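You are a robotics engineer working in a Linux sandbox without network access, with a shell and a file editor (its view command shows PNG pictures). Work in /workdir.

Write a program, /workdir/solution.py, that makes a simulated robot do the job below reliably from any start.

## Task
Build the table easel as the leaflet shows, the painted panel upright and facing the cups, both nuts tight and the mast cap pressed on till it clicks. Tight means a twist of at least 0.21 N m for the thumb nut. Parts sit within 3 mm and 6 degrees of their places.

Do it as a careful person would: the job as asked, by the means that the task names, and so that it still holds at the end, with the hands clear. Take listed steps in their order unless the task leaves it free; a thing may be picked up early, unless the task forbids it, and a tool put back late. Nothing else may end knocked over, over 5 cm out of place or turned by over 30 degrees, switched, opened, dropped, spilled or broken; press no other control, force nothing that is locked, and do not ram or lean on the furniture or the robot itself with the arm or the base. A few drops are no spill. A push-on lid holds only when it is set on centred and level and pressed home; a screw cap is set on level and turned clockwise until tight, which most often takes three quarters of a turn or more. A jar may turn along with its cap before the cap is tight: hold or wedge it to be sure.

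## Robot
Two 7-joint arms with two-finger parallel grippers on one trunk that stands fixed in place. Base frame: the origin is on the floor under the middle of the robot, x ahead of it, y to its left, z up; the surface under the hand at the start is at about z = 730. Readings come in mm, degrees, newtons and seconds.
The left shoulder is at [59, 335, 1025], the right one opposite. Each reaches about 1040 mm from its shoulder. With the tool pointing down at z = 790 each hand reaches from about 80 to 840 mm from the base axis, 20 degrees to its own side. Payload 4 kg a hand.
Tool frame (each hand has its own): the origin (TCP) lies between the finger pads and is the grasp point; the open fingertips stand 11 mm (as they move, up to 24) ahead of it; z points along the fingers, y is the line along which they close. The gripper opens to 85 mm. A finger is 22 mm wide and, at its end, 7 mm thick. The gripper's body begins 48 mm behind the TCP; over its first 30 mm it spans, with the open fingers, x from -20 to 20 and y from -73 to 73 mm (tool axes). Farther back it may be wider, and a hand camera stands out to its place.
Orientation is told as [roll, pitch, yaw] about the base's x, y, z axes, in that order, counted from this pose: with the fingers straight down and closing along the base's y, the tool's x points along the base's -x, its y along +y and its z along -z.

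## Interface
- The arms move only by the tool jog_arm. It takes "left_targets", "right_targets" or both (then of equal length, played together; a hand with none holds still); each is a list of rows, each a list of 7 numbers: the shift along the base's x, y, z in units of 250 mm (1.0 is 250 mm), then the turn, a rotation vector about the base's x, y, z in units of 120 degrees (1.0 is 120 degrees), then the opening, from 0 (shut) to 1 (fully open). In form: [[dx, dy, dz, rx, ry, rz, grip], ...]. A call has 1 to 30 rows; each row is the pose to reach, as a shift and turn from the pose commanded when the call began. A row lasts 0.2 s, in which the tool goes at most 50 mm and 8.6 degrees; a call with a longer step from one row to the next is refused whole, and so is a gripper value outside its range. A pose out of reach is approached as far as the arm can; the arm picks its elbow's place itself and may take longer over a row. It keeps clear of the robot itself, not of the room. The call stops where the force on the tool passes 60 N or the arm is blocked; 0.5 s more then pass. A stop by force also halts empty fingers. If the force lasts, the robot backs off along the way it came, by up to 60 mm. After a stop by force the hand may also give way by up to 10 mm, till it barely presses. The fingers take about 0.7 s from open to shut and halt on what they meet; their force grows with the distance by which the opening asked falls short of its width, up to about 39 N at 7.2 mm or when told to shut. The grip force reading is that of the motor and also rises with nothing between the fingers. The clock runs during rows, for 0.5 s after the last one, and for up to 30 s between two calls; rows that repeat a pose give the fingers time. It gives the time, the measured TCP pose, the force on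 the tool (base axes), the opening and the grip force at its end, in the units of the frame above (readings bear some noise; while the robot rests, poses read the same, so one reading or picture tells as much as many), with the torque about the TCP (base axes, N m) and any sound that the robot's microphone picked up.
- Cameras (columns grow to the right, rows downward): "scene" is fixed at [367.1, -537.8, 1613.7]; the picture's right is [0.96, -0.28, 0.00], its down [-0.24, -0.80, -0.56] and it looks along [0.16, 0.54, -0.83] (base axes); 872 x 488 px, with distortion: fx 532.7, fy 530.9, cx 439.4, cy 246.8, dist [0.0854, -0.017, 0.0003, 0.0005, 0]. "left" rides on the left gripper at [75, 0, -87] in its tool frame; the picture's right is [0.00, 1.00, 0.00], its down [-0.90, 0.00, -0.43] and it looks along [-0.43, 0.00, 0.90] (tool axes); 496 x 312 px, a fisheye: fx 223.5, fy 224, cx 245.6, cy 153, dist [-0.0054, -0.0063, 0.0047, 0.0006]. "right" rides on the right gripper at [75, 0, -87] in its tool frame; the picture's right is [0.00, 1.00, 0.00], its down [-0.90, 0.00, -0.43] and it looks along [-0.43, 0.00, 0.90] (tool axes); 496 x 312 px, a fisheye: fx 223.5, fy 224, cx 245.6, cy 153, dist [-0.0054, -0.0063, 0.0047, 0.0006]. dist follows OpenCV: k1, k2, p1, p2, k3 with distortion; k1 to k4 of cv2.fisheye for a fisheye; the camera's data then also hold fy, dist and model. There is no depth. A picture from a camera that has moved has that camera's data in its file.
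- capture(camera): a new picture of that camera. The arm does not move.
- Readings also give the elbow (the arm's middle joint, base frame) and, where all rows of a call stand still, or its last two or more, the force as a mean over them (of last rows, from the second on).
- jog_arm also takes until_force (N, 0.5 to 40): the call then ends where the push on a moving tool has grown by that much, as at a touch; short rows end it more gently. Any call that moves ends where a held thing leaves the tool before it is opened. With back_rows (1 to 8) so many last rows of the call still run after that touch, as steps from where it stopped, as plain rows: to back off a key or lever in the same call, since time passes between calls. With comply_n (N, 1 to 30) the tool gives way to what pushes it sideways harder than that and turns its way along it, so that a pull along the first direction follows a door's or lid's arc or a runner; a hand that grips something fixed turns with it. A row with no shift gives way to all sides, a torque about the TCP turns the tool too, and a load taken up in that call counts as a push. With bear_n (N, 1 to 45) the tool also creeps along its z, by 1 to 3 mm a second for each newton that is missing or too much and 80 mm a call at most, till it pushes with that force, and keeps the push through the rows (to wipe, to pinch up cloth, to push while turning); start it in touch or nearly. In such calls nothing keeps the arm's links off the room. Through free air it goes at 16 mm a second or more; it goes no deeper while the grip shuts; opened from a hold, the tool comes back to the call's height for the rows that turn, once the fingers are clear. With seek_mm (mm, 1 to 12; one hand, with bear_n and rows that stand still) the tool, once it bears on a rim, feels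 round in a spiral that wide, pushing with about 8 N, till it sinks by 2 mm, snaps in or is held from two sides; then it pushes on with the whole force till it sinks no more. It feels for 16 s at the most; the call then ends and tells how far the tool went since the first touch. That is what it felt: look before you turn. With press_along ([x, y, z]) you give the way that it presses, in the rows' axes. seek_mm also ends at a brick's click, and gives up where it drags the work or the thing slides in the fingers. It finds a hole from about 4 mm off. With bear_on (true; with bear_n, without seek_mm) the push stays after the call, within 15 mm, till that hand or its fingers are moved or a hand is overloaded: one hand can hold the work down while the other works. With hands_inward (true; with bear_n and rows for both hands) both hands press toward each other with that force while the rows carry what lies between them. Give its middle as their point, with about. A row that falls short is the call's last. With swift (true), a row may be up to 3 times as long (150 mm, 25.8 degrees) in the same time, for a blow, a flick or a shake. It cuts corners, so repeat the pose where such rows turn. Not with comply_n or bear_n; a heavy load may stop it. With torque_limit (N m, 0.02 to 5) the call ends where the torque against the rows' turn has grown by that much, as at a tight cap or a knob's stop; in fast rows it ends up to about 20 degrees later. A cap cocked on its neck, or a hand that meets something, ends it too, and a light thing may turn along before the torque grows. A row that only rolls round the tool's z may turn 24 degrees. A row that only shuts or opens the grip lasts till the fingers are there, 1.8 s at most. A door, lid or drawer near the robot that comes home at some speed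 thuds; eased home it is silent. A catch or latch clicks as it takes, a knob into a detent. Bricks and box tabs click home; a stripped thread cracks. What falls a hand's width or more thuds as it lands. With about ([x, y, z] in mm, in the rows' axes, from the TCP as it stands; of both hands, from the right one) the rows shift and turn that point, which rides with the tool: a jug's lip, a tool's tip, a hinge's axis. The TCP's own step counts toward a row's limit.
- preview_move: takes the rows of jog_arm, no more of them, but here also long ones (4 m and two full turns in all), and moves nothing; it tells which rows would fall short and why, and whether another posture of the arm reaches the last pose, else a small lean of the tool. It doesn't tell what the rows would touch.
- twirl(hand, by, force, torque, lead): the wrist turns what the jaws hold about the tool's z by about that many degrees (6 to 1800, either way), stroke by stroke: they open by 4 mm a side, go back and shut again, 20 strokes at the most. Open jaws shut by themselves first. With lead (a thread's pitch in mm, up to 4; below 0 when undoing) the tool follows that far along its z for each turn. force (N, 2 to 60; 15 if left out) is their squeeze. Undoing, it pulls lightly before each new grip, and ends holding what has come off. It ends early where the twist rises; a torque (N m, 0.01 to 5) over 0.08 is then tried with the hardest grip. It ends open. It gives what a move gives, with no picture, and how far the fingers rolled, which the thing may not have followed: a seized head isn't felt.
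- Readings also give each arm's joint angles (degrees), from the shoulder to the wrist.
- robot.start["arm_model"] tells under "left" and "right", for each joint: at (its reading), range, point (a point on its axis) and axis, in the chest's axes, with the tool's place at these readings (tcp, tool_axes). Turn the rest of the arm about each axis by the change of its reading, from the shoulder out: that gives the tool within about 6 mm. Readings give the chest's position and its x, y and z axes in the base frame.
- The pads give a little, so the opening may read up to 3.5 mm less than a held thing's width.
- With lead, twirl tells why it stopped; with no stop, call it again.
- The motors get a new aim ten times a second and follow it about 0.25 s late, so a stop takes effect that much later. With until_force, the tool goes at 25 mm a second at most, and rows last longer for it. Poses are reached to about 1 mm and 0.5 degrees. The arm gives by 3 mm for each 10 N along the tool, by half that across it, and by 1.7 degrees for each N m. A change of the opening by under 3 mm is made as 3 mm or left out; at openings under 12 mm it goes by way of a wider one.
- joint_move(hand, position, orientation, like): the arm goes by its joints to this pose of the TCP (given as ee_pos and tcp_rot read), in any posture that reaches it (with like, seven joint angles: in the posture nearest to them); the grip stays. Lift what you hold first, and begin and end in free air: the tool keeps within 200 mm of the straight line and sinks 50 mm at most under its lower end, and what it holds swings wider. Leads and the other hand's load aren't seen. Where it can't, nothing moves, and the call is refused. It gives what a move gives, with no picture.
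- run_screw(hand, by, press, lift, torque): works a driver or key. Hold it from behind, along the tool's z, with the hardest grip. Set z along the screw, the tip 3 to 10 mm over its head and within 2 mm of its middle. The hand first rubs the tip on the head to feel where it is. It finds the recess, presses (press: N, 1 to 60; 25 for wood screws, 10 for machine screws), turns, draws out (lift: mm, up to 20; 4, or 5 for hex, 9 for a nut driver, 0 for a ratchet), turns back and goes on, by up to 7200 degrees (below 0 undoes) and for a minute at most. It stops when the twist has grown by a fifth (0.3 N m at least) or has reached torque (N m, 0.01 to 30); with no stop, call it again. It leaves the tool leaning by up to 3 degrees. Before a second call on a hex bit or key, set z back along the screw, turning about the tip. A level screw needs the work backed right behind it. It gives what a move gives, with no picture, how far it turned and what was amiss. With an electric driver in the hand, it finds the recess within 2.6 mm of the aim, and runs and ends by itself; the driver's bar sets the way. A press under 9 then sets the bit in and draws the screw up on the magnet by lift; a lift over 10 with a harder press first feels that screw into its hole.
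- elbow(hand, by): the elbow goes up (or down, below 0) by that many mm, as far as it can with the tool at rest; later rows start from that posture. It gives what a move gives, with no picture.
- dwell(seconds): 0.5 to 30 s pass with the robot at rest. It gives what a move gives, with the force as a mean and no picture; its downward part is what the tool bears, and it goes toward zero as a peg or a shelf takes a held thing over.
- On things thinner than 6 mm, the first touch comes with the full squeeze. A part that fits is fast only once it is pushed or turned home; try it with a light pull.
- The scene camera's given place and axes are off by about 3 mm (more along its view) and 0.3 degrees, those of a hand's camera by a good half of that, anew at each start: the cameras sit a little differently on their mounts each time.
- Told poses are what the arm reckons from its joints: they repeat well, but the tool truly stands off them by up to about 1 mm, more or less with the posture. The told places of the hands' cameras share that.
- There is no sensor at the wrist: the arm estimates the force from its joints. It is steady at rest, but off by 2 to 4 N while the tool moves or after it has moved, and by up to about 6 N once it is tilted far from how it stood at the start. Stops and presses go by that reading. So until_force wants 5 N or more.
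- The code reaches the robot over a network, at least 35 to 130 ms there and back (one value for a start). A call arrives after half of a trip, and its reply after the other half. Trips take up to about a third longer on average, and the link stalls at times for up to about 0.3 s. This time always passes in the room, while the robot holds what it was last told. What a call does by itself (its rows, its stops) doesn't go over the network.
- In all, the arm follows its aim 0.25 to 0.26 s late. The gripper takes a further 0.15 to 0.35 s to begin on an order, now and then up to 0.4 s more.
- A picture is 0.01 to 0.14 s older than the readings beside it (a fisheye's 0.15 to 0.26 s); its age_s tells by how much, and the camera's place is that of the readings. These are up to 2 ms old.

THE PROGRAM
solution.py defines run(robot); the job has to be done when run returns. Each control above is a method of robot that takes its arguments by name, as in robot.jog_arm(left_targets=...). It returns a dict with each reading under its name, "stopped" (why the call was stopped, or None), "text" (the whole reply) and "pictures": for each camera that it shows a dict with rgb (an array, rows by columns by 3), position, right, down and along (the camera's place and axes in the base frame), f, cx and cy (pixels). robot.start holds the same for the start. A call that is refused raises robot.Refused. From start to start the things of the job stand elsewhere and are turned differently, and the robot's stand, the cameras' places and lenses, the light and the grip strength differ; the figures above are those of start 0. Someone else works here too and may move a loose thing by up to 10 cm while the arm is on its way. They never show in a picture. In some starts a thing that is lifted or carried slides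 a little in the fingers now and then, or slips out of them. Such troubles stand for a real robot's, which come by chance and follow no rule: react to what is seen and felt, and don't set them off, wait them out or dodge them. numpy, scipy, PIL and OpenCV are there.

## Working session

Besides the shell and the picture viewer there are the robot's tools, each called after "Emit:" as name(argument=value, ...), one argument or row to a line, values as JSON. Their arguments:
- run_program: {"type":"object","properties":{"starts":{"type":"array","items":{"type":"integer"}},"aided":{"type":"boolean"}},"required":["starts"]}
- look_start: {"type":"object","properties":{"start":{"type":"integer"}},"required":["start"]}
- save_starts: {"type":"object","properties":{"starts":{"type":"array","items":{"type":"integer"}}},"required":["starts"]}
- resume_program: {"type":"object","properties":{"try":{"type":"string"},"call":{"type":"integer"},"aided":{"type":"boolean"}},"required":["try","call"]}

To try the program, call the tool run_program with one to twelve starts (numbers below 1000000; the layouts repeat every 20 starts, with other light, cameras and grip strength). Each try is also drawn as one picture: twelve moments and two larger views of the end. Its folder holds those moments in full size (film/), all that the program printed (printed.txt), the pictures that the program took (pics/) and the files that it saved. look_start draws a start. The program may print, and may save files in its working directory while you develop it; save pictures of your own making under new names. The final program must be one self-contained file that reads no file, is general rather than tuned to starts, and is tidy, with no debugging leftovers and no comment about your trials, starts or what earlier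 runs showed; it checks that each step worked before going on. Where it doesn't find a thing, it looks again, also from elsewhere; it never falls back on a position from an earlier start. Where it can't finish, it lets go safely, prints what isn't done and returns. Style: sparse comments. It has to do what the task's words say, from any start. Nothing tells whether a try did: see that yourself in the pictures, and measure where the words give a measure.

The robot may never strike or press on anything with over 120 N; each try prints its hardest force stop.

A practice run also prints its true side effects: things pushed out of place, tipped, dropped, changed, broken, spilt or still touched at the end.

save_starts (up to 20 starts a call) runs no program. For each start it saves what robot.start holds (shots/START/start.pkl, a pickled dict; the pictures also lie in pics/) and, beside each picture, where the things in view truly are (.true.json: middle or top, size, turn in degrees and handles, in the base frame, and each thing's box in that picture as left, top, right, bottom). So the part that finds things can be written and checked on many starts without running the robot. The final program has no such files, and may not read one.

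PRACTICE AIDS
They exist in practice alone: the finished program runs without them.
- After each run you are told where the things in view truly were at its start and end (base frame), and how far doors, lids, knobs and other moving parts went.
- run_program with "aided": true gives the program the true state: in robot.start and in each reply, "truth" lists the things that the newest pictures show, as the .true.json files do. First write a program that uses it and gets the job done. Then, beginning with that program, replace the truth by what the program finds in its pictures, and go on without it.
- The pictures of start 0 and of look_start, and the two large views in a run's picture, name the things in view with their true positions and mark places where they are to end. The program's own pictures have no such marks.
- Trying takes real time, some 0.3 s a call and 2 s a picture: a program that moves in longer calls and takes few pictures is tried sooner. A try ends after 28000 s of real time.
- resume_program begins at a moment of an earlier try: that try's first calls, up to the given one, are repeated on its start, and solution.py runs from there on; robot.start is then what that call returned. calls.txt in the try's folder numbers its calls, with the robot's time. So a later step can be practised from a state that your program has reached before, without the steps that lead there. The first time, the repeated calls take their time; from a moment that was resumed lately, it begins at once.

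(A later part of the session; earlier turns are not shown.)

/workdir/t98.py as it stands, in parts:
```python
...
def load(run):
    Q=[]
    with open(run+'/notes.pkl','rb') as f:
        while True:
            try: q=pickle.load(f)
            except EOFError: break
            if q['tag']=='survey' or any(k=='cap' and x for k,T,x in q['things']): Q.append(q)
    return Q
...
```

View /workdir/tmp/a.png

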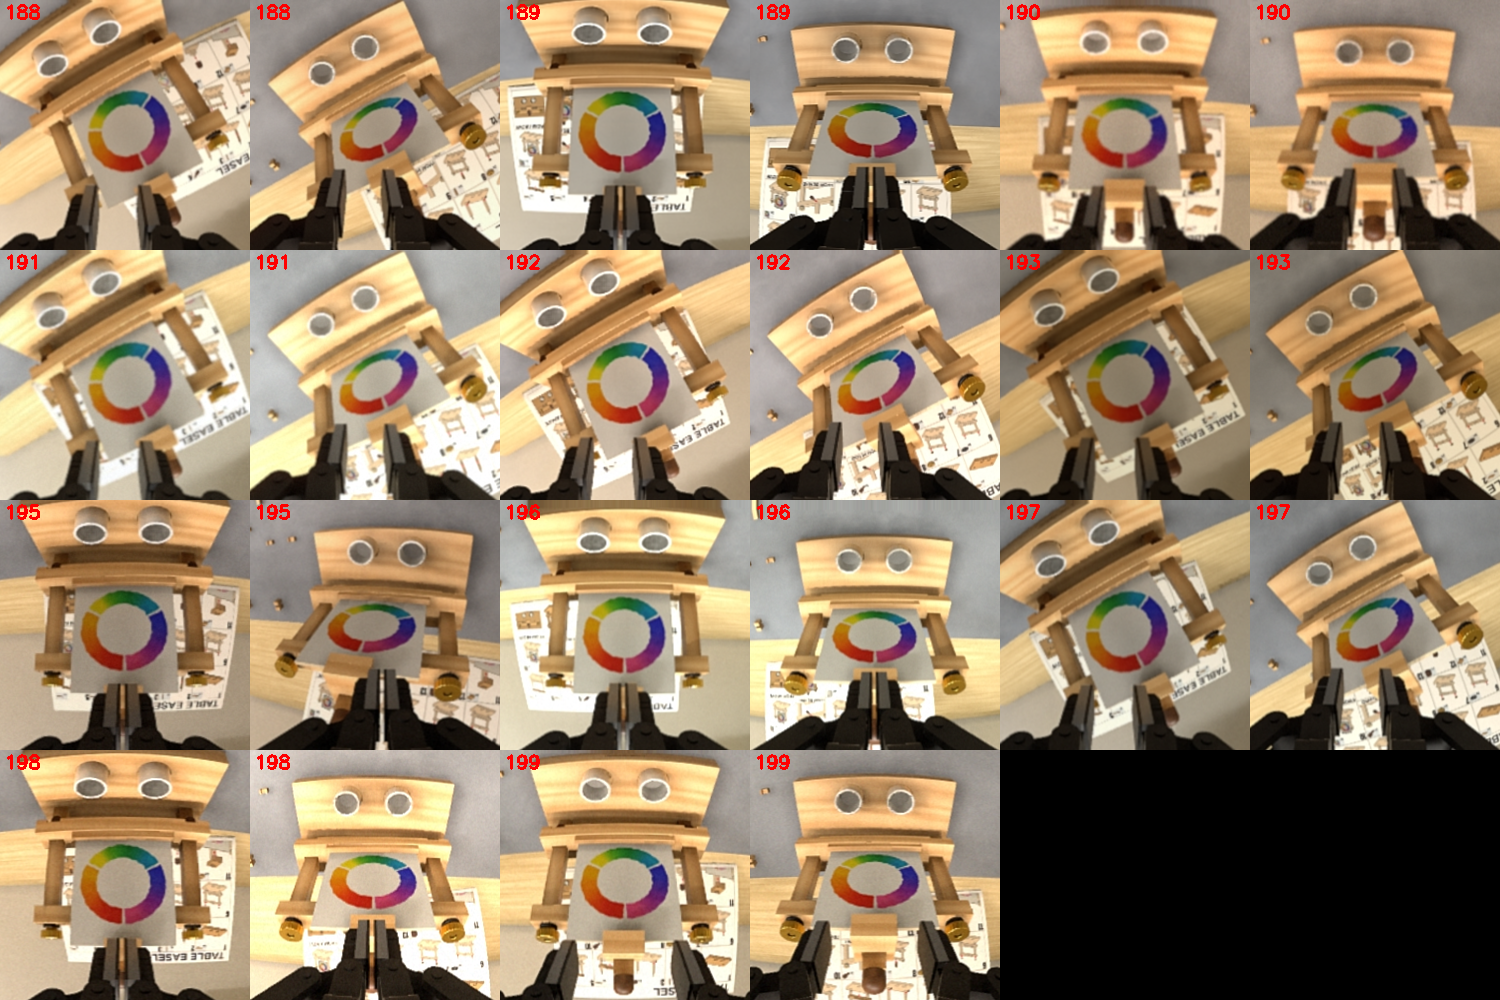

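```bash
cd /workdir && python - <<'EOF'
import glob,os,cv2,numpy as np
names=sorted(glob.glob('runs/065_start194/pics/*.png'),key=lambda s:int(os.path.basename(s).split('_')[0]))
names=[n for n in names if int(os.path.basename(n).split('_')[0])>=495]
ims=[]
for n in names:
    im=cv2.resize(cv2.imread(n),(400,252)); cv2.putText(im,os.path.basename(n),(4,18),0,.6,(0,0,255),2); ims.append(im)
while len(ims)%4: ims.append(ims[0]*0)
cv2.imwrite('tmp/b.png',np.vstack([np.hstack(ims[i:i+4]) for i in range(0,len(ims),4)]))
EOF
tail -75 runs/065_start194/calls.txt | cut -c1-220 | head -50
```

```text
422 852.4 s jog_arm
423 854.2 s jog_arm
424 858.4 s jog_arm
425 858.5 s capture
426 860.8 s jog_arm
427 862.2 s jog_arm
428 863.4 s jog_arm
429 863.6 s capture
430 867.9 s jog_arm
431 870.7 s jog_arm
432 870.9 s preview_move
433 871.0 s capture
434 872.0 s jog_arm
435 874.1 s jog_arm
436 875.7 s jog_arm
437 875.8 s capture
438 877.0 s jog_arm
439 881.1 s jog_arm
440 881.2 s preview_move
441 881.4 s capture
442 883.5 s jog_arm
443 883.6 s capture
444 886.1 s jog_arm
445 888.4 s jog_arm
446 888.5 s capture
447 890.1 s jog_arm
448 890.2 s capture
449 891.8 s jog_arm
450 892.8 s jog_arm
451 894.4 s jog_arm
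452 898.6 s jog_arm
453 899.6 s jog_arm
454 900.8 s jog_arm
455 902.0 s jog_arm
456 902.1 s capture
457 913.3 s jog_arm
458 913.5 s preview_move
459 913.6 s capture
460 914.7 s jog_arm
461 916.7 s jog_arm
462 918.2 s jog_arm
463 918.3 s capture
464 919.5 s jog_arm
465 921.9 s jog_arm
466 925.7 s jog_arm
467 927.1 s jog_arm
468 930.0 s jog_arm
469 931.9 s jog_arm
470 932.0 s capture
471 934.3 s jog_arm
```

View /workdir/tmp/b.png

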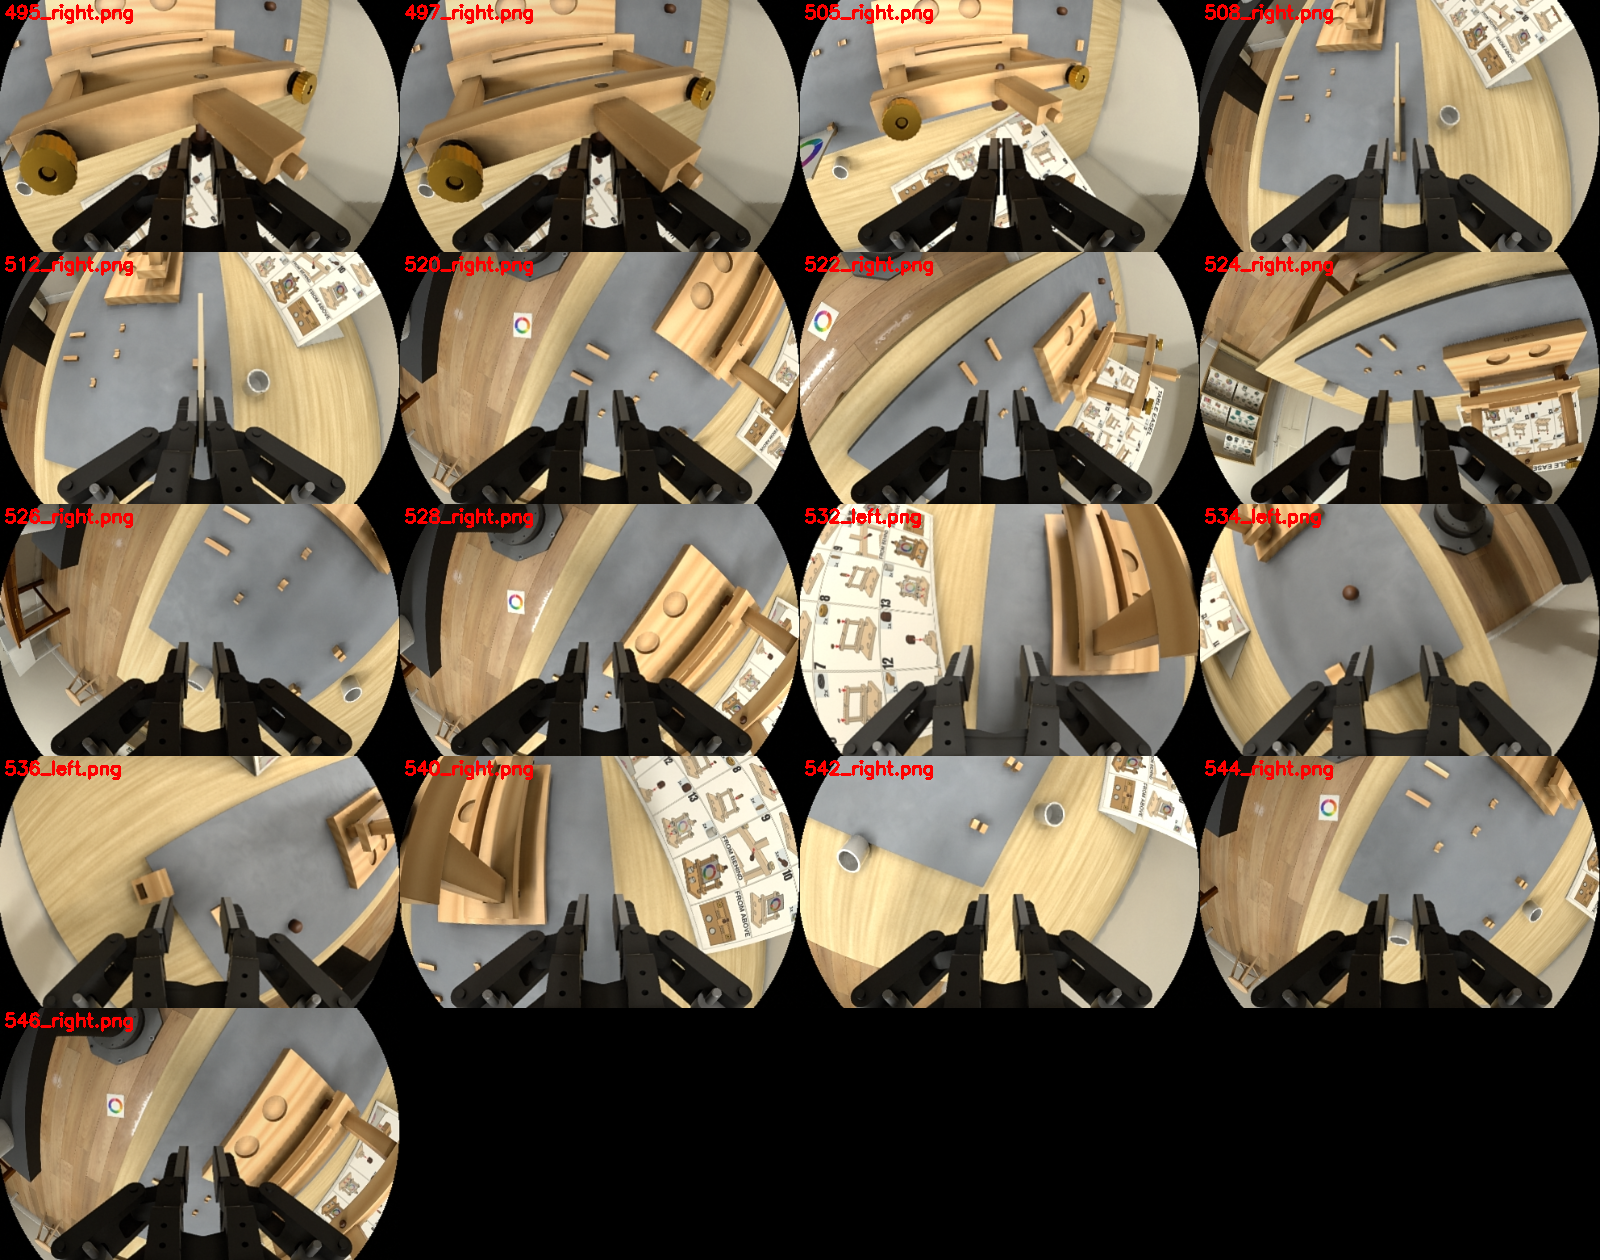

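```bash
cd /workdir && for f in take approach sight restage; do awk -v f="def $f\\\\(" '$0 ~ f {p=1; print; next} p && /^    def /{exit} p' solution.py; done; grep -n -A14 "kind == 'panel'" src/g_plan.py | head -60; ls runs/065_start194 runs/065_start194/film
```

```text
    def take(self, thing, way):
        arm = way.arm
        self.seize(thing, way)
        if thing.kind == 'panel':
            self.move(arm, freed(thing, arm.aim))
        self.jog({arm: between(arm.aim, lifted(arm, thing, arm.aim), 6 if thing.kind == 'panel' else 16)})

    def approach(self, arm, step):
        """Carries the held part to just before its place, looking past it on the way."""
        site, views = self.site(*step), []
        tool, *then = site.track @ inv(arm.hold)
        past = shifted(tool, X * -55 if step[0] == 'ledge' else (tool[:3, 0] @ site.way * site.way - tool[:3, 0]) * 35)
        clear = self.room(arm).admits(self.balls(arm), [past] + between(past, tool, 10), 3)
        if step[0] in ('peg', 'panel') or not clear or arm.stretch(past) > REACH or not self.travel(arm, past, [tool, *then]):
            self.reach(arm, tool, then)
        if step[0] == 'panel':
            self.watch(arm)
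        site = self.sight(arm, step, views)
        if step[0] == 'panel':
            self.bring(arm, shifted(site.track[1], site.entry[:3, 0] * 2))
            site = self.sight(arm, step, views)
            self.push(arm, shifted(site.before(4), site.entry[:3, 0] * 2) @ inv(arm.hold))
            return site
        self.move(arm, site.track[0] @ inv(arm.hold), site.before(site.lead + 9) @ inv(arm.hold))
        site = self.sight(arm, step, views)
        if site.lead:
            self.feel(arm, site.before(4) @ inv(arm.hold))
        return site

    def sight(self, arm, step, views, jolted=False):
        """Measures the held part and its place, with a new picture and the earlier ones that still hold."""
        views.append(self.look(arm))
        self.follow_load(arm, views[-1], jolted=jolted)
        if not self.follow_easel(views, self.site(*step).guides):
            raise Misfit
        return self.site(*step)

    def restage(self, thing, track=None):
        """Puts a part down elsewhere, or another way up, so that it can be taken for its place."""
        if thing.kind == 'panel':
            raise Failed('there is no way to take the panel')
        room = self.room(None, thing)
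        stages = [T for T in self.stages(thing) if T[2, :3] @ usual_rest(thing.kind)[2] < .9
                  or not track or plan(self.arms, room, Thing(thing.kind, T), track, 12)]
        # A tilted part that cannot be taken square is taken a little askew.
        up = max(np.vstack([thing.T[:3, :3].T, -thing.T[:3, :3].T]), key=lambda axis: axis[2])
        askew = Thing(thing.kind, turned(thing.T, rotvec(swing(up, Z)) / 2, thing.middle))
        for like, final in itertools.product([thing, askew][:1 + (angle(up, Z) > 8)], stages):
            way = plan(self.arms, room, like, [shifted(final, Z * 35), final], 12)
            if way:
                way.taken = inv(thing.T) @ like.T @ way.taken
                self.take(thing, way)
                self.set_down(way.arm, final)
                thing.fallen |= thing.kind == 'peg'
                self.inspect(thing, 1)
                return True
        self.budge(thing, stages)
        thing.fallen = True
        self.recover(thing)
        return True

106:    return righted(thing.T) @ inv(thing.T) @ tool if thing.kind == 'panel' else tool
107-
108-
109-def lifted(arm, thing, tool):
110:    return arm.within_reach(shifted(freed(thing, tool), Z * (45 if thing.kind == 'panel' else 30)), REACH)
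111-
112-
113-def withdrawn(arm, tool):
114-    return arm.within_reach(backed(tool), REACH, 262)
115-
116-
117-def plan(arms, room, thing, track, tries=40, options=None):
118-    """A way to take a thing and to bring it along a track of poses, or None."""
119-    options, same = options or grips(thing.kind), twins(thing.kind)
120-    tools = same[None] @ np.array([g.T for g in options])[:, None]
121-    takes, gives, track = thing.T @ tools, track[-1] @ tools, np.array(track)
122-    start = track[0] @ tools
123-    ranked = []
124-    for n, arm in enumerate(arms):
--
140:            if room.admits(hand_balls(options[k].width), rising, 6 if thing.kind == 'panel' else 1):
141-                return width
142-
143-    @functools.lru_cache(None)
144-    def can_give(k, j):
145-        width = gape(room, options[k], gives[k, j])
146-        way = chain(track, 12)
147-        if width and room.admits(hand_balls(options[k].width), np.array([track[0]] + way) @ tools[k, j], 1):
148-            if room.admits(hand_balls(width), between(gives[k, j], backed(gives[k, j]), 12)):
149-                return width
150-
151-    @functools.lru_cache(None)
152-    def reached(n, k, i):
153-        arm, tool = arms[n], takes[k, i]
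154-        return arm.route(arm.q, arm.aim, backed(tool), hand_balls(can_take(k, i)), whole, [tool, lifted(arm, thing, tool)])[1]
runs/065_start194:
calls.txt
film
film.png
pics
printed.txt
solution.py

runs/065_start194/film:
00_0s.png
01_65s.png
02_92s.png
03_139s.png
04_172s.png
05_241s.png
06_303s.png
07_423s.png
08_533s.png
09_745s.png
10_877s.png
11_996s.png
```

```bash
cd /workdir && python - <<'EOF'
import glob,os,json,numpy as np
names=sorted(glob.glob('runs/065_start194/pics/*.json'),key=lambda s:int(os.path.basename(s).split('_')[0]))
for n in names[-17:]:
    c=json.load(open(n)); print(os.path.basename(n), np.round(c['position']), np.round(c['along'],2), np.round(c['right'],2), {k:v for k,v in c.items() if k in('t','age_s')})
EOF
tail -46 runs/065_start194/calls.txt | tr '\n' ';'; echo; for f in travel reach jog escape; do awk -v f="def $f\\\\(" '$0 ~ f {p=1; print; next} p && /^    def /{exit} p' solution.py; done; awk '/def route\(/{p=1; print; next} p && /^    def /{exit} p' solution.py;  awk '/def paths\(/{p=1; print; next} p && /^    def /{exit} p' solution.py; for r in $(ls -d runs/0{54,58,59,60}_start{114,134,154,174,94} 2>/dev/null); do echo $r; grep -A8 "== ('panel'" $r/log.txt | cut -c1-220; done
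```

```text
495_right.json [ 627.  -44. 1012.] [ 0.55  0.43 -0.72] [-0.01  0.86  0.5 ] {'age_s': 0.245}
497_right.json [ 621.  -45. 1012.] [ 0.55  0.43 -0.72] [-0.01  0.86  0.5 ] {'age_s': 0.229}
505_right.json [ 616.  -72. 1060.] [ 0.55  0.42 -0.72] [-0.01  0.87  0.5 ] {'age_s': 0.218}
508_right.json [ 734. -390. 1046.] [ 0.06  0.33 -0.94] [1.   0.   0.06] {'age_s': 0.241}
512_right.json [ 735. -352. 1006.] [ 0.06  0.33 -0.94] [1.   0.   0.07] {'age_s': 0.249}
520_right.json [ 477. -113.  996.] [ 0.22 -0.37 -0.9 ] [0.87 0.5  0.  ] {'age_s': 0.249}
522_right.json [ 406. -291.  945.] [ 0.56  0.36 -0.75] [0.43 0.65 0.63] {'age_s': 0.231}
524_right.json [336. -44. 903.] [ 0.76 -0.5  -0.42] [ 0.52  0.85 -0.06] {'age_s': 0.239}
526_right.json [ 564. -198.  979.] [-0.04 -0.55 -0.83] [ 0.82  0.46 -0.34] {'age_s': 0.218}
528_right.json [463.  51. 996.] [ 0.21 -0.37 -0.9 ] [ 0.87  0.5  -0.  ] {'age_s': 0.219}
532_left.json [737. 119. 970.] [ 0.2  -0.21 -0.96] [-0.98 -0.07 -0.19] {'age_s': 0.233}
534_left.json [ 521.  344. 1001.] [ 0.11  0.06 -0.99] [-0.87  0.48 -0.07] {'age_s': 0.238}
536_left.json [ 764.  383. 1000.] [-0.11  0.01 -0.99] [-0.51 -0.86  0.04] {'age_s': 0.239}
540_right.json [ 736. -110.  970.] [ 0.21  0.21 -0.95] [ 0.98 -0.07  0.2 ] {'age_s': 0.244}
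542_right.json [ 693. -349.  982.] [ 0.47 -0.19 -0.86] [0.82 0.47 0.34] {'age_s': 0.222}
544_right.json [ 494. -249.  996.] [ 0.22 -0.37 -0.9 ] [0.87 0.5  0.  ] {'age_s': 0.232}
546_right.json [463.  52. 996.] [ 0.22 -0.37 -0.9 ] [0.87 0.5  0.  ] {'age_s': 0.225}
451 894.4 s jog_arm;452 898.6 s jog_arm;453 899.6 s jog_arm;454 900.8 s jog_arm;455 902.0 s jog_arm;456 902.1 s capture;457 913.3 s jog_arm;458 913.5 s preview_move;459 913.6 s capture;460 914.7 s jog_arm;461 916.7 s jog_arm;462 918.2 s jog_arm;463 918.3 s capture;464 919.5 s jog_arm;465 921.9 s jog_arm;466 925.7 s jog_arm;467 927.1 s jog_arm;468 930.0 s jog_arm;469 931.9 s jog_arm;470 932.0 s capture;471 934.3 s jog_arm;472 934.4 s capture;473 939.0 s jog_arm;474 939.1 s capture;475 943.0 s jog_arm;476 943.1 s capture;477 946.1 s jog_arm;478 946.3 s capture;479 950.4 s jog_arm;480 953.8 s joint_move;481 957.2 s jog_arm;482 957.4 s capture;483 965.1 s jog_arm;484 965.3 s capture;485 968.5 s jog_arm;486 968.6 s capture;487 972.1 s jog_arm;488 976.3 s jog_arm;489 976.4 s capture;490 979.4 s jog_arm;491 979.5 s capture;492 982.4 s jog_arm;493 982.5 s capture;494 984.8 s jog_arm;495 984.9 s capture;496 996.2 s jog_arm;
    def travel(self, arm, goal, then=()):
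        """Takes the hand to a pose, around what is in the way, if it can go on from there. Tells whether it went."""
        room, balls = self.room(arm), self.balls(arm)
        path, q = arm.route(arm.q, arm.aim, goal, balls, room, then)
        for y, yaw in itertools.product((200, 420), (60, 200)):
            if path is None:
                middle = pose([460, y * arm.side, 1100], rot(Z * yaw * arm.side) @ DOWN)
                first, q = arm.route(arm.q, arm.aim, middle, balls, room)
                more, q = arm.route(q, middle, goal, balls, room, then) if first else (None, None)
                path = more and first + more
        if path is None:
            return False
        arm.trail = [arm.aim, *path]
        stopped = self.jog({arm: path})
        if stopped and stopped != 'out of reach':
            raise Blocked(f'the {arm.name} arm was held up')
        return not stopped and self.reaches(arm, then)

    def reach(self, arm, goal, then=()):
        if not self.travel(arm, goal, then):
            self.park(arm, True)
            self.jaws(arm, arm.grip)
            if not self.travel(arm, goal, then) and not self.travel(arm, goal):
                raise Blocked(f'the {arm.name} arm found no way')

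    def jog(self, paths, touching=False, **options):
        """Plays each arm's poses. Returns why the robot stopped, if it did."""
        # A part may have slipped out while only the other arm moved.
        if any(arm.thing and arm.opening < arm.grip + 1 for arm in paths):
            raise Astray
        count = max(map(len, paths.values())) + 1
        paths = {arm: list(path) + [path[-1]] * (count - len(path)) for arm, path in paths.items()}
        size = 20 if any(gap(arm.aim, T)[1] > 80 for arm, path in paths.items() for T in path) else 30
        for first in range(0, count, size):
            pieces = {arm: path[first:first + size] for arm, path in paths.items()}
            targets = {f'{arm.name}_targets': rows_for(arm, piece) for arm, piece in pieces.items()}
            reply = self.robot.jog_arm(**targets, **options)
            self.read(reply)
            stopped = reply['stopped'] or ('out of reach' if 'out of reach' in reply['text'] else '')
            for arm, piece in pieces.items():
                if not stopped:
                    arm.aim = piece[-1]
                elif "row's line" in stopped:
                    line = chain([arm.aim, *piece], .2, 1.)
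                    arm.aim = min(line, key=lambda T: np.hypot(*gap(T, arm.at)))
                else:
                    arm.aim = arm.at
            if 'left the tool' in stopped:
                if any(arm.thing for arm in paths):
                    raise Astray
                # Shut fingers that come away from a touch are taken to have lost something.
                here = min(range(first, count)[:size], key=lambda i: sum(np.hypot(*gap(path[i], arm.at)) for arm, path in paths.items()))
                return self.jog({arm: chain([arm.aim, *path[here:]]) for arm, path in paths.items()}, touching, **options)
            if stopped:
                return stopped
        if not touching:
            for arm in paths:
                # The joints stick a little, so the commanded pose is learnt from many readings.
                miss = offset(arm.at, arm.aim, np.zeros(3))
                arm.aim = nudged(arm.aim, miss * (.2 if norm(miss[:3]) < 1.5 and norm(miss[3:]) < .8 else 1), arm.aim[:3, 3])
        return ''

    def escape(self, arm):
        """Opens the hand and backs it out into free air."""
        room = self.room(arm)
        arm.thing.fallen, arm.thing = True, None
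        self.jaws(arm, arm.plan.gapes[1])
        out = -arm.aim[:3, 2]
        ways = [out, unit(out + Z), Z, unit(Z - X), -X]
        way = next((w for w in ways if room.admits(self.balls(arm), [shifted(arm.aim, w * d) for d in (15, 30, 50)], -1)), out)
        self.feel(arm, arm.within_reach(shifted(arm.aim, way * 50), REACH, 262), 15, 8)

    def route(self, q, A, B, balls, room, then=()):
        """A clear way from A to B over whatever stands between, and the last posture once it has gone on through `then`."""
        onward = chain([B, *then])
        ends = self.stretch(A), self.stretch(B)
        for out, spin in itertools.product((0, 70), (0, min(SIDES, key=lambda s: len(glide(A, B, s))))):
            blind, (C, D) = 0, (backed(T, out) for T in (A, B))
            for rise in (0, 40, 90, 150, 220, 290):
                c, d = (shifted(T, Z * max(0, min(C[2, 3], D[2, 3]) + rise - T[2, 3])) for T in (C, D))
                up, down = ([T for P, Q in zip(leg, leg[1:]) if gap(P, Q)[0] for T in between(P, Q, 45)] for leg in ((A, C, c), (d, D, B)))
                path = up + up[-1:] + glide(c, d, spin) + [d] * bool(down) + down
                path = [self.within_reach(T, max(REACH - 15, *ends), min(300, *ends)) for T in path]
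                path = chain([A, *path], 49.5, 8.5)
                fine = np.array(chain([A, *path], 16, 4.2))
                away = np.min([norm(fine[:, :3, 3] - T[:3, 3]) + 80 * norm(norm(fine[:, :3, :3] - T[:3, :3])) for T in (A, B)], 0)
                if room.admits(balls, fine, np.minimum(away / 4, 11)):
                    end = self.takes(q, path, room)
                    if end is not None and onward:
                        end = self.takes(end, onward, room)
                    if end is not None:
                        return path, end
                    blind += 1
                    if blind > 1:
                        break
        return None, None


# ---------------------------------------------------------------- grips and plans

# For each kind: the closing axes with the widths across them, the spots to grip, and how far the tips go past a spot.
HOLDS = {
    'upright': ([(Y, 20), (X, 20)], [(0, 0, 80), (0, 0, 105), (0, 0, 128)], (0, 4, 8)),
    'mast': ([(Y, 22), (X, 14)], [(0, 0, 32), (0, 0, 42)], (-3, -1, 2, 5)),
    'peg': ([(X, 15.2)], [(0, 0, -9), (0, 0, -12)], (2.5, 4, 6)),
    'ledge': ([(X, 50)], [(-7, y, 10) for y in (0, -11, 11, -23, 23)], (-2, 1, 7)),
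    'rail': ([(X, 26), (Z, 22)], [(0, y, 11) for y in (0, -25, 25, -45, 45)], (2, 8)),
    'washer': ([(X, 22)], [(0, 0, 2)], (1.5, 3.5, 5)),
    'nut': ([(X, 26.7)], [(0, 0, 8.5), (0, 0, 11)], (1, 3, 6)),
    'cap': ([(X, 21)], [(0, 0, 7), (0, 0, 10)], (1, 3, 5)),
    'cup': ([(X, 38)], [(0, 0, 18), (0, 0, 25)], (4, 8)),
    'panel': ([(X, 4)], [(0, y, z) for y in (-46, -36, 36, 46) for z in (138, 120)], (8,)),
    'clamp': ([(Y, 40), (X, 52)], [(-12, 0, 6), (-18, 0, 6)], (-1, 2, 5)),
}
PAD = grid((-9.5, 10), (-36, -1), 1.5, 0.).reshape(-1, 3)[:, [0, 2, 1]]


class Grip:
runs/054_start134
== ('panel', 0) t=905.4 cpu=80 mem=181
plan ('panel', 0) right w4 [  0. -36. 138.] c14.2 (z[ 0.   0.7 -0.7] x[-0.   0.7  0.7] s713) (z[-0.   0.7 -0.7] x[-0.   0.7  0.7] s621) [18 18]
   travel right 14 10.1s [-25.  76. -39.  13.  -7. 102. 102.] [-25.  77. -39.  10.  -7. 104. 102.] every row is in reach
   moved panel 91 136 210 1 [-2.  -1.2 -0.2  0.1 -1.5  0.1]
916 take #[102] panel m0.84 [-2.  -1.2 -0.2  0.1 -1.5  0.1]
   grip 4.0 4 [ 0.21  0.19 -0.01 -0.02 -0.01 -0.02] [ 0.21  0.29 -0.11]
   travel right 19 4.9s [-15.  47. -45.  74. -15.  57.  82.] [-15.  47. -46.  73. -14.  57.  81.] every row is in reach
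   travel left 38 9.4s [ -14.    7.  -36.  135. -147.   17.  -56.] [  -1.    6.  -22.  135. -142.   18.  -61.] every row is in reach
938 watch #[104] panel m0.77 ledge m0.79 [ 0.8 -0.2  0.2 -0.3 -0.3 -0.4]
runs/058_start154
== ('panel', 0) t=819.7 cpu=87 mem=183
plan ('panel', 0) right w4 [  0. -36. 138.] c14.2 (z[ 0.   0.7 -0.7] x[-0.   0.7  0.7] s714) (z[-0.   0.7 -0.7] x[-0.   0.7  0.7] s619) [18 18]
   travel right 12 10.4s [-24.  76. -28.  12. -17. 103. 104.] [-24.  77. -29.  10. -16. 104. 103.] every row is in reach
   moved panel 71 137 207 1 [-2.3 -0.6 -0.2  0.  -1.7  0.3]
830 take #[98] panel m0.86 [-2.3 -0.6 -0.2  0.  -1.7  0.3]
   grip 4.1 4 [-0.51 -0.01  0.26  0.12  0.04 -0.18] [-0.51 -0.01  0.36]
   travel right 19 4.9s [-11.  44. -36.  74. -23.  58.  87.] [-11.  44. -36.  74. -23.  58.  87.] every row is in reach
   travel left 10 3.5s [-28.  10. -52. 134.  22. -15. 136.] [-28.  10. -52. 134.  21. -15. 137.] every row is in reach
847 watch #[100] panel m0.77 ledge m0.80 [ 0.9  0.9 -0.3 -0.3 -0.3 -0.4]
runs/059_start174
== ('panel', 0) t=795.6 cpu=94 mem=173
plan ('panel', 0) right w4 [  0. -36. 138.] c14.2 (z[ 0.   0.7 -0.7] x[-0.   0.7  0.7] s714) (z[-0.   0.7 -0.7] x[0.  0.7 0.7] s620) [18 18]
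   travel right 12 9.2s [-25.  77. -39.  11.  -7. 103. 102.] [-24.  78. -39.   9.  -7. 104. 102.] every row is in reach
   moved panel 47 142 212 0 [-2.2 -0.7 -0.2  0.1 -1.6  0. ]
805 take #[96] panel m0.89 [-2.2 -0.7 -0.2  0.1 -1.6  0. ]
   grip 4.1 4 [ 0.03  0.4  -0.31 -0.12  0.24 -0.04] [ 0.03  0.2  -0.01]
   travel right 19 4.8s [-15.  47. -45.  74. -15.  57.  82.] [-15.  47. -45.  74. -15.  57.  82.] every row is in reach
   travel left 10 3.6s [-28.  10. -52. 135.  21. -15. 138.] [-23.   9. -47. 135.  24. -16. 133.] every row is in reach
821 watch #[98] panel m0.76 ledge m0.80 [ 0.3 -0.9 -0.7 -0.4 -0.2 -0.3]
```

```bash
cd /workdir && cmp solution.py tmp/solution_065.py && cat > solution.py <<'EOF'
def run(robot):
    print(robot.start['text'])
    for camera in ('scene', 'right', 'left'):
        robot.capture(camera=camera)
    print(robot.dwell(seconds=1)['text'])
    for camera in ('scene', 'right'):
        robot.capture(camera=camera)
EOF
```

```text
(no output)
```

Emit:
resume_program(
  try="065_start194",
  call=466,
)

```text
start 194: the program ran to its end; ended at 928 s after 6 calls; force stops 0; side effects: easel panel on the floor; picture: runs/066_start194/film.png
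truly, at the start (base frame, mm): easel upright middle [652.0, 190.0, 752.0], turned -90.0 degrees; thick washer middle [515.0, -185.0, 752.0], turned -90.0 degrees; white water cup middle [608.0, -441.0, 753.0], turned 86.0 degrees; easel upright middle [652.0, 246.0, 752.0], turned -90.0 degrees; thick washer middle [515.0, -235.0, 752.0], turned -90.0 degrees; white water cup middle [842.0, -274.0, 747.0], turned 164.0 degrees; dark peg middle [603.0, -175.0, 750.0], turned -90.0 degrees; dark peg middle [603.0, -227.0, 750.0], turned -90.0 degrees; dark peg middle [587.0, -279.0, 750.0], turned -90.0 degrees; grooved ledge middle [485.0, 17.0, 757.0], turned -92.0 degrees; easel cross rail middle [544.0, 339.0, 753.0], turned 179.0 degrees; short mast middle [562.0, 377.0, 749.0], turned -90.0 degrees; painted panel middle [748.0, -295.0, 817.0], turned -90.0 degrees; panel clamp middle [761.0, 448.0, 743.0], turned -11.0 degrees; thumb nut middle [690.0, -270.0, 749.0], turned 146.0 degrees; thumb nut middle [466.0, -432.0, 740.0], turned 106.0 degrees
truly, at the end (base frame, mm): easel upright middle [674.0, -84.0, 850.0], turned -92.0 degrees; thick washer middle [673.0, -85.0, 938.0], turned -96.0 degrees; white water cup middle [608.0, -442.0, 753.0], turned 86.0 degrees; easel upright middle [673.0, 96.0, 850.0], turned -92.0 degrees; thick washer middle [673.0, 95.0, 938.0], turned -84.0 degrees; white water cup middle [842.0, -274.0, 747.0], turned 164.0 degrees; dark peg middle [678.0, 5.0, 926.0], turned -90.0 degrees; grooved ledge middle [666.0, 6.0, 818.0], turned -90.0 degrees; easel cross rail middle [673.0, 5.0, 925.0], turned 90.0 degrees; short mast middle [672.0, 5.0, 958.0], turned -90.0 degrees; painted panel middle [166.0, -470.0, 2.0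], turned 22.0 degrees; panel clamp middle [761.0, 448.0, 743.0], turned -11.0 degrees; thumb nut middle [674.0, -84.0, 947.0], turned 150.0 degrees; thumb nut middle [673.0, 96.0, 947.0], turned -128.0 degrees; mast cap middle [584.0, 281.0, 753.0], turned 7.0 degrees; easel base middle [638.0, 5.0, 755.0], turned -90.0 degrees
t: 925.7
left_ee_pos: [460.6, 510.5, 1099.8]
left_tcp_rot: [0.3, -0.1, 60.0]
left_ft_force: [0.3, -0.2, -0.9]
left_moment: [0.13, 0.11, 0.28]
left_opening: 35.6
left_grasp_force: 0.1
left_joint angles: [-63.9, 32.9, -73.3, 74.2, 31.7, 94.7, 116.3]
left_elbow: [149.1, 535.1, 1381.2]
right_ee_pos: [497.3, -160.1, 1075.7]
right_tcp_rot: [4.2, 10.5, -67.0]
right_ft_force: [-0.2, -2.1, -0.5]
right_moment: [0.21, -0.21, 0.06]
right_opening: 0.0
right_grasp_force: 32.2
right_joint angles: [-6.4, 22.5, -31.1, 77.4, 0.9, 79.0, 90.1]
right_elbow: [216.0, -354.0, 1414.9]
right joints allow a turn about the tool's z of: [280.0, -130.0]
chest position: [-0.0, 0.0, 1024.8]
chest axes: [[1.0, 0.0, -0.0001], [0.0, 1.0, 0.0], [0.0001, 0.0, 1.0]]
heard: thud, thud
stopped in row 10 (right hand): the held thing left the tool; the commanded pose is now the measured one
t: 927.7
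left_ee_pos: [460.6, 510.5, 1099.8]
left_tcp_rot: [0.3, -0.1, 60.0]
left_ft_force: [0.3, -0.2, -0.8]
left_mean force: [0.2, -0.21, -0.9]
left_moment: [0.13, 0.1, 0.27]
left_opening: 35.6
left_grasp_force: 0.1
left_joint angles: [-63.9, 32.9, -73.3, 74.2, 31.7, 94.7, 116.3]
left_elbow: [149.1, 535.1, 1381.2]
right_ee_pos: [497.5, -160.0, 1075.5]
right_tcp_rot: [4.2, 10.6, -67.0]
right_ft_force: [-0.4, -1.9, -0.2]
right_mean force: [-0.41, -1.96, -0.29]
right_moment: [0.21, -0.22, 0.07]
right_opening: 0.0
right_grasp_force: 32.2
right_joint angles: [-6.5, 22.5, -31.2, 77.4, 0.8, 78.9, 90.2]
right_elbow: [216.0, -354.0, 1414.9]
chest position: [-0.1, 0.0, 1024.8]
chest axes: [[1.0, 0.0, 0.0], [0.0, 1.0, 0.0], [0.0, 0.0, 1.0]]
```

```bash
cd /workdir && cp tmp/solution_065.py solution.py; ls -d runs/066*; ls runs/066*/pics | tail -12
```

```text
runs/066_start194
518_scene.json
518_scene.png
519_right.json
519_right.png
520_left.json
520_left.png
522_scene.json
522_scene.png
523_right.json
523_right.png
```

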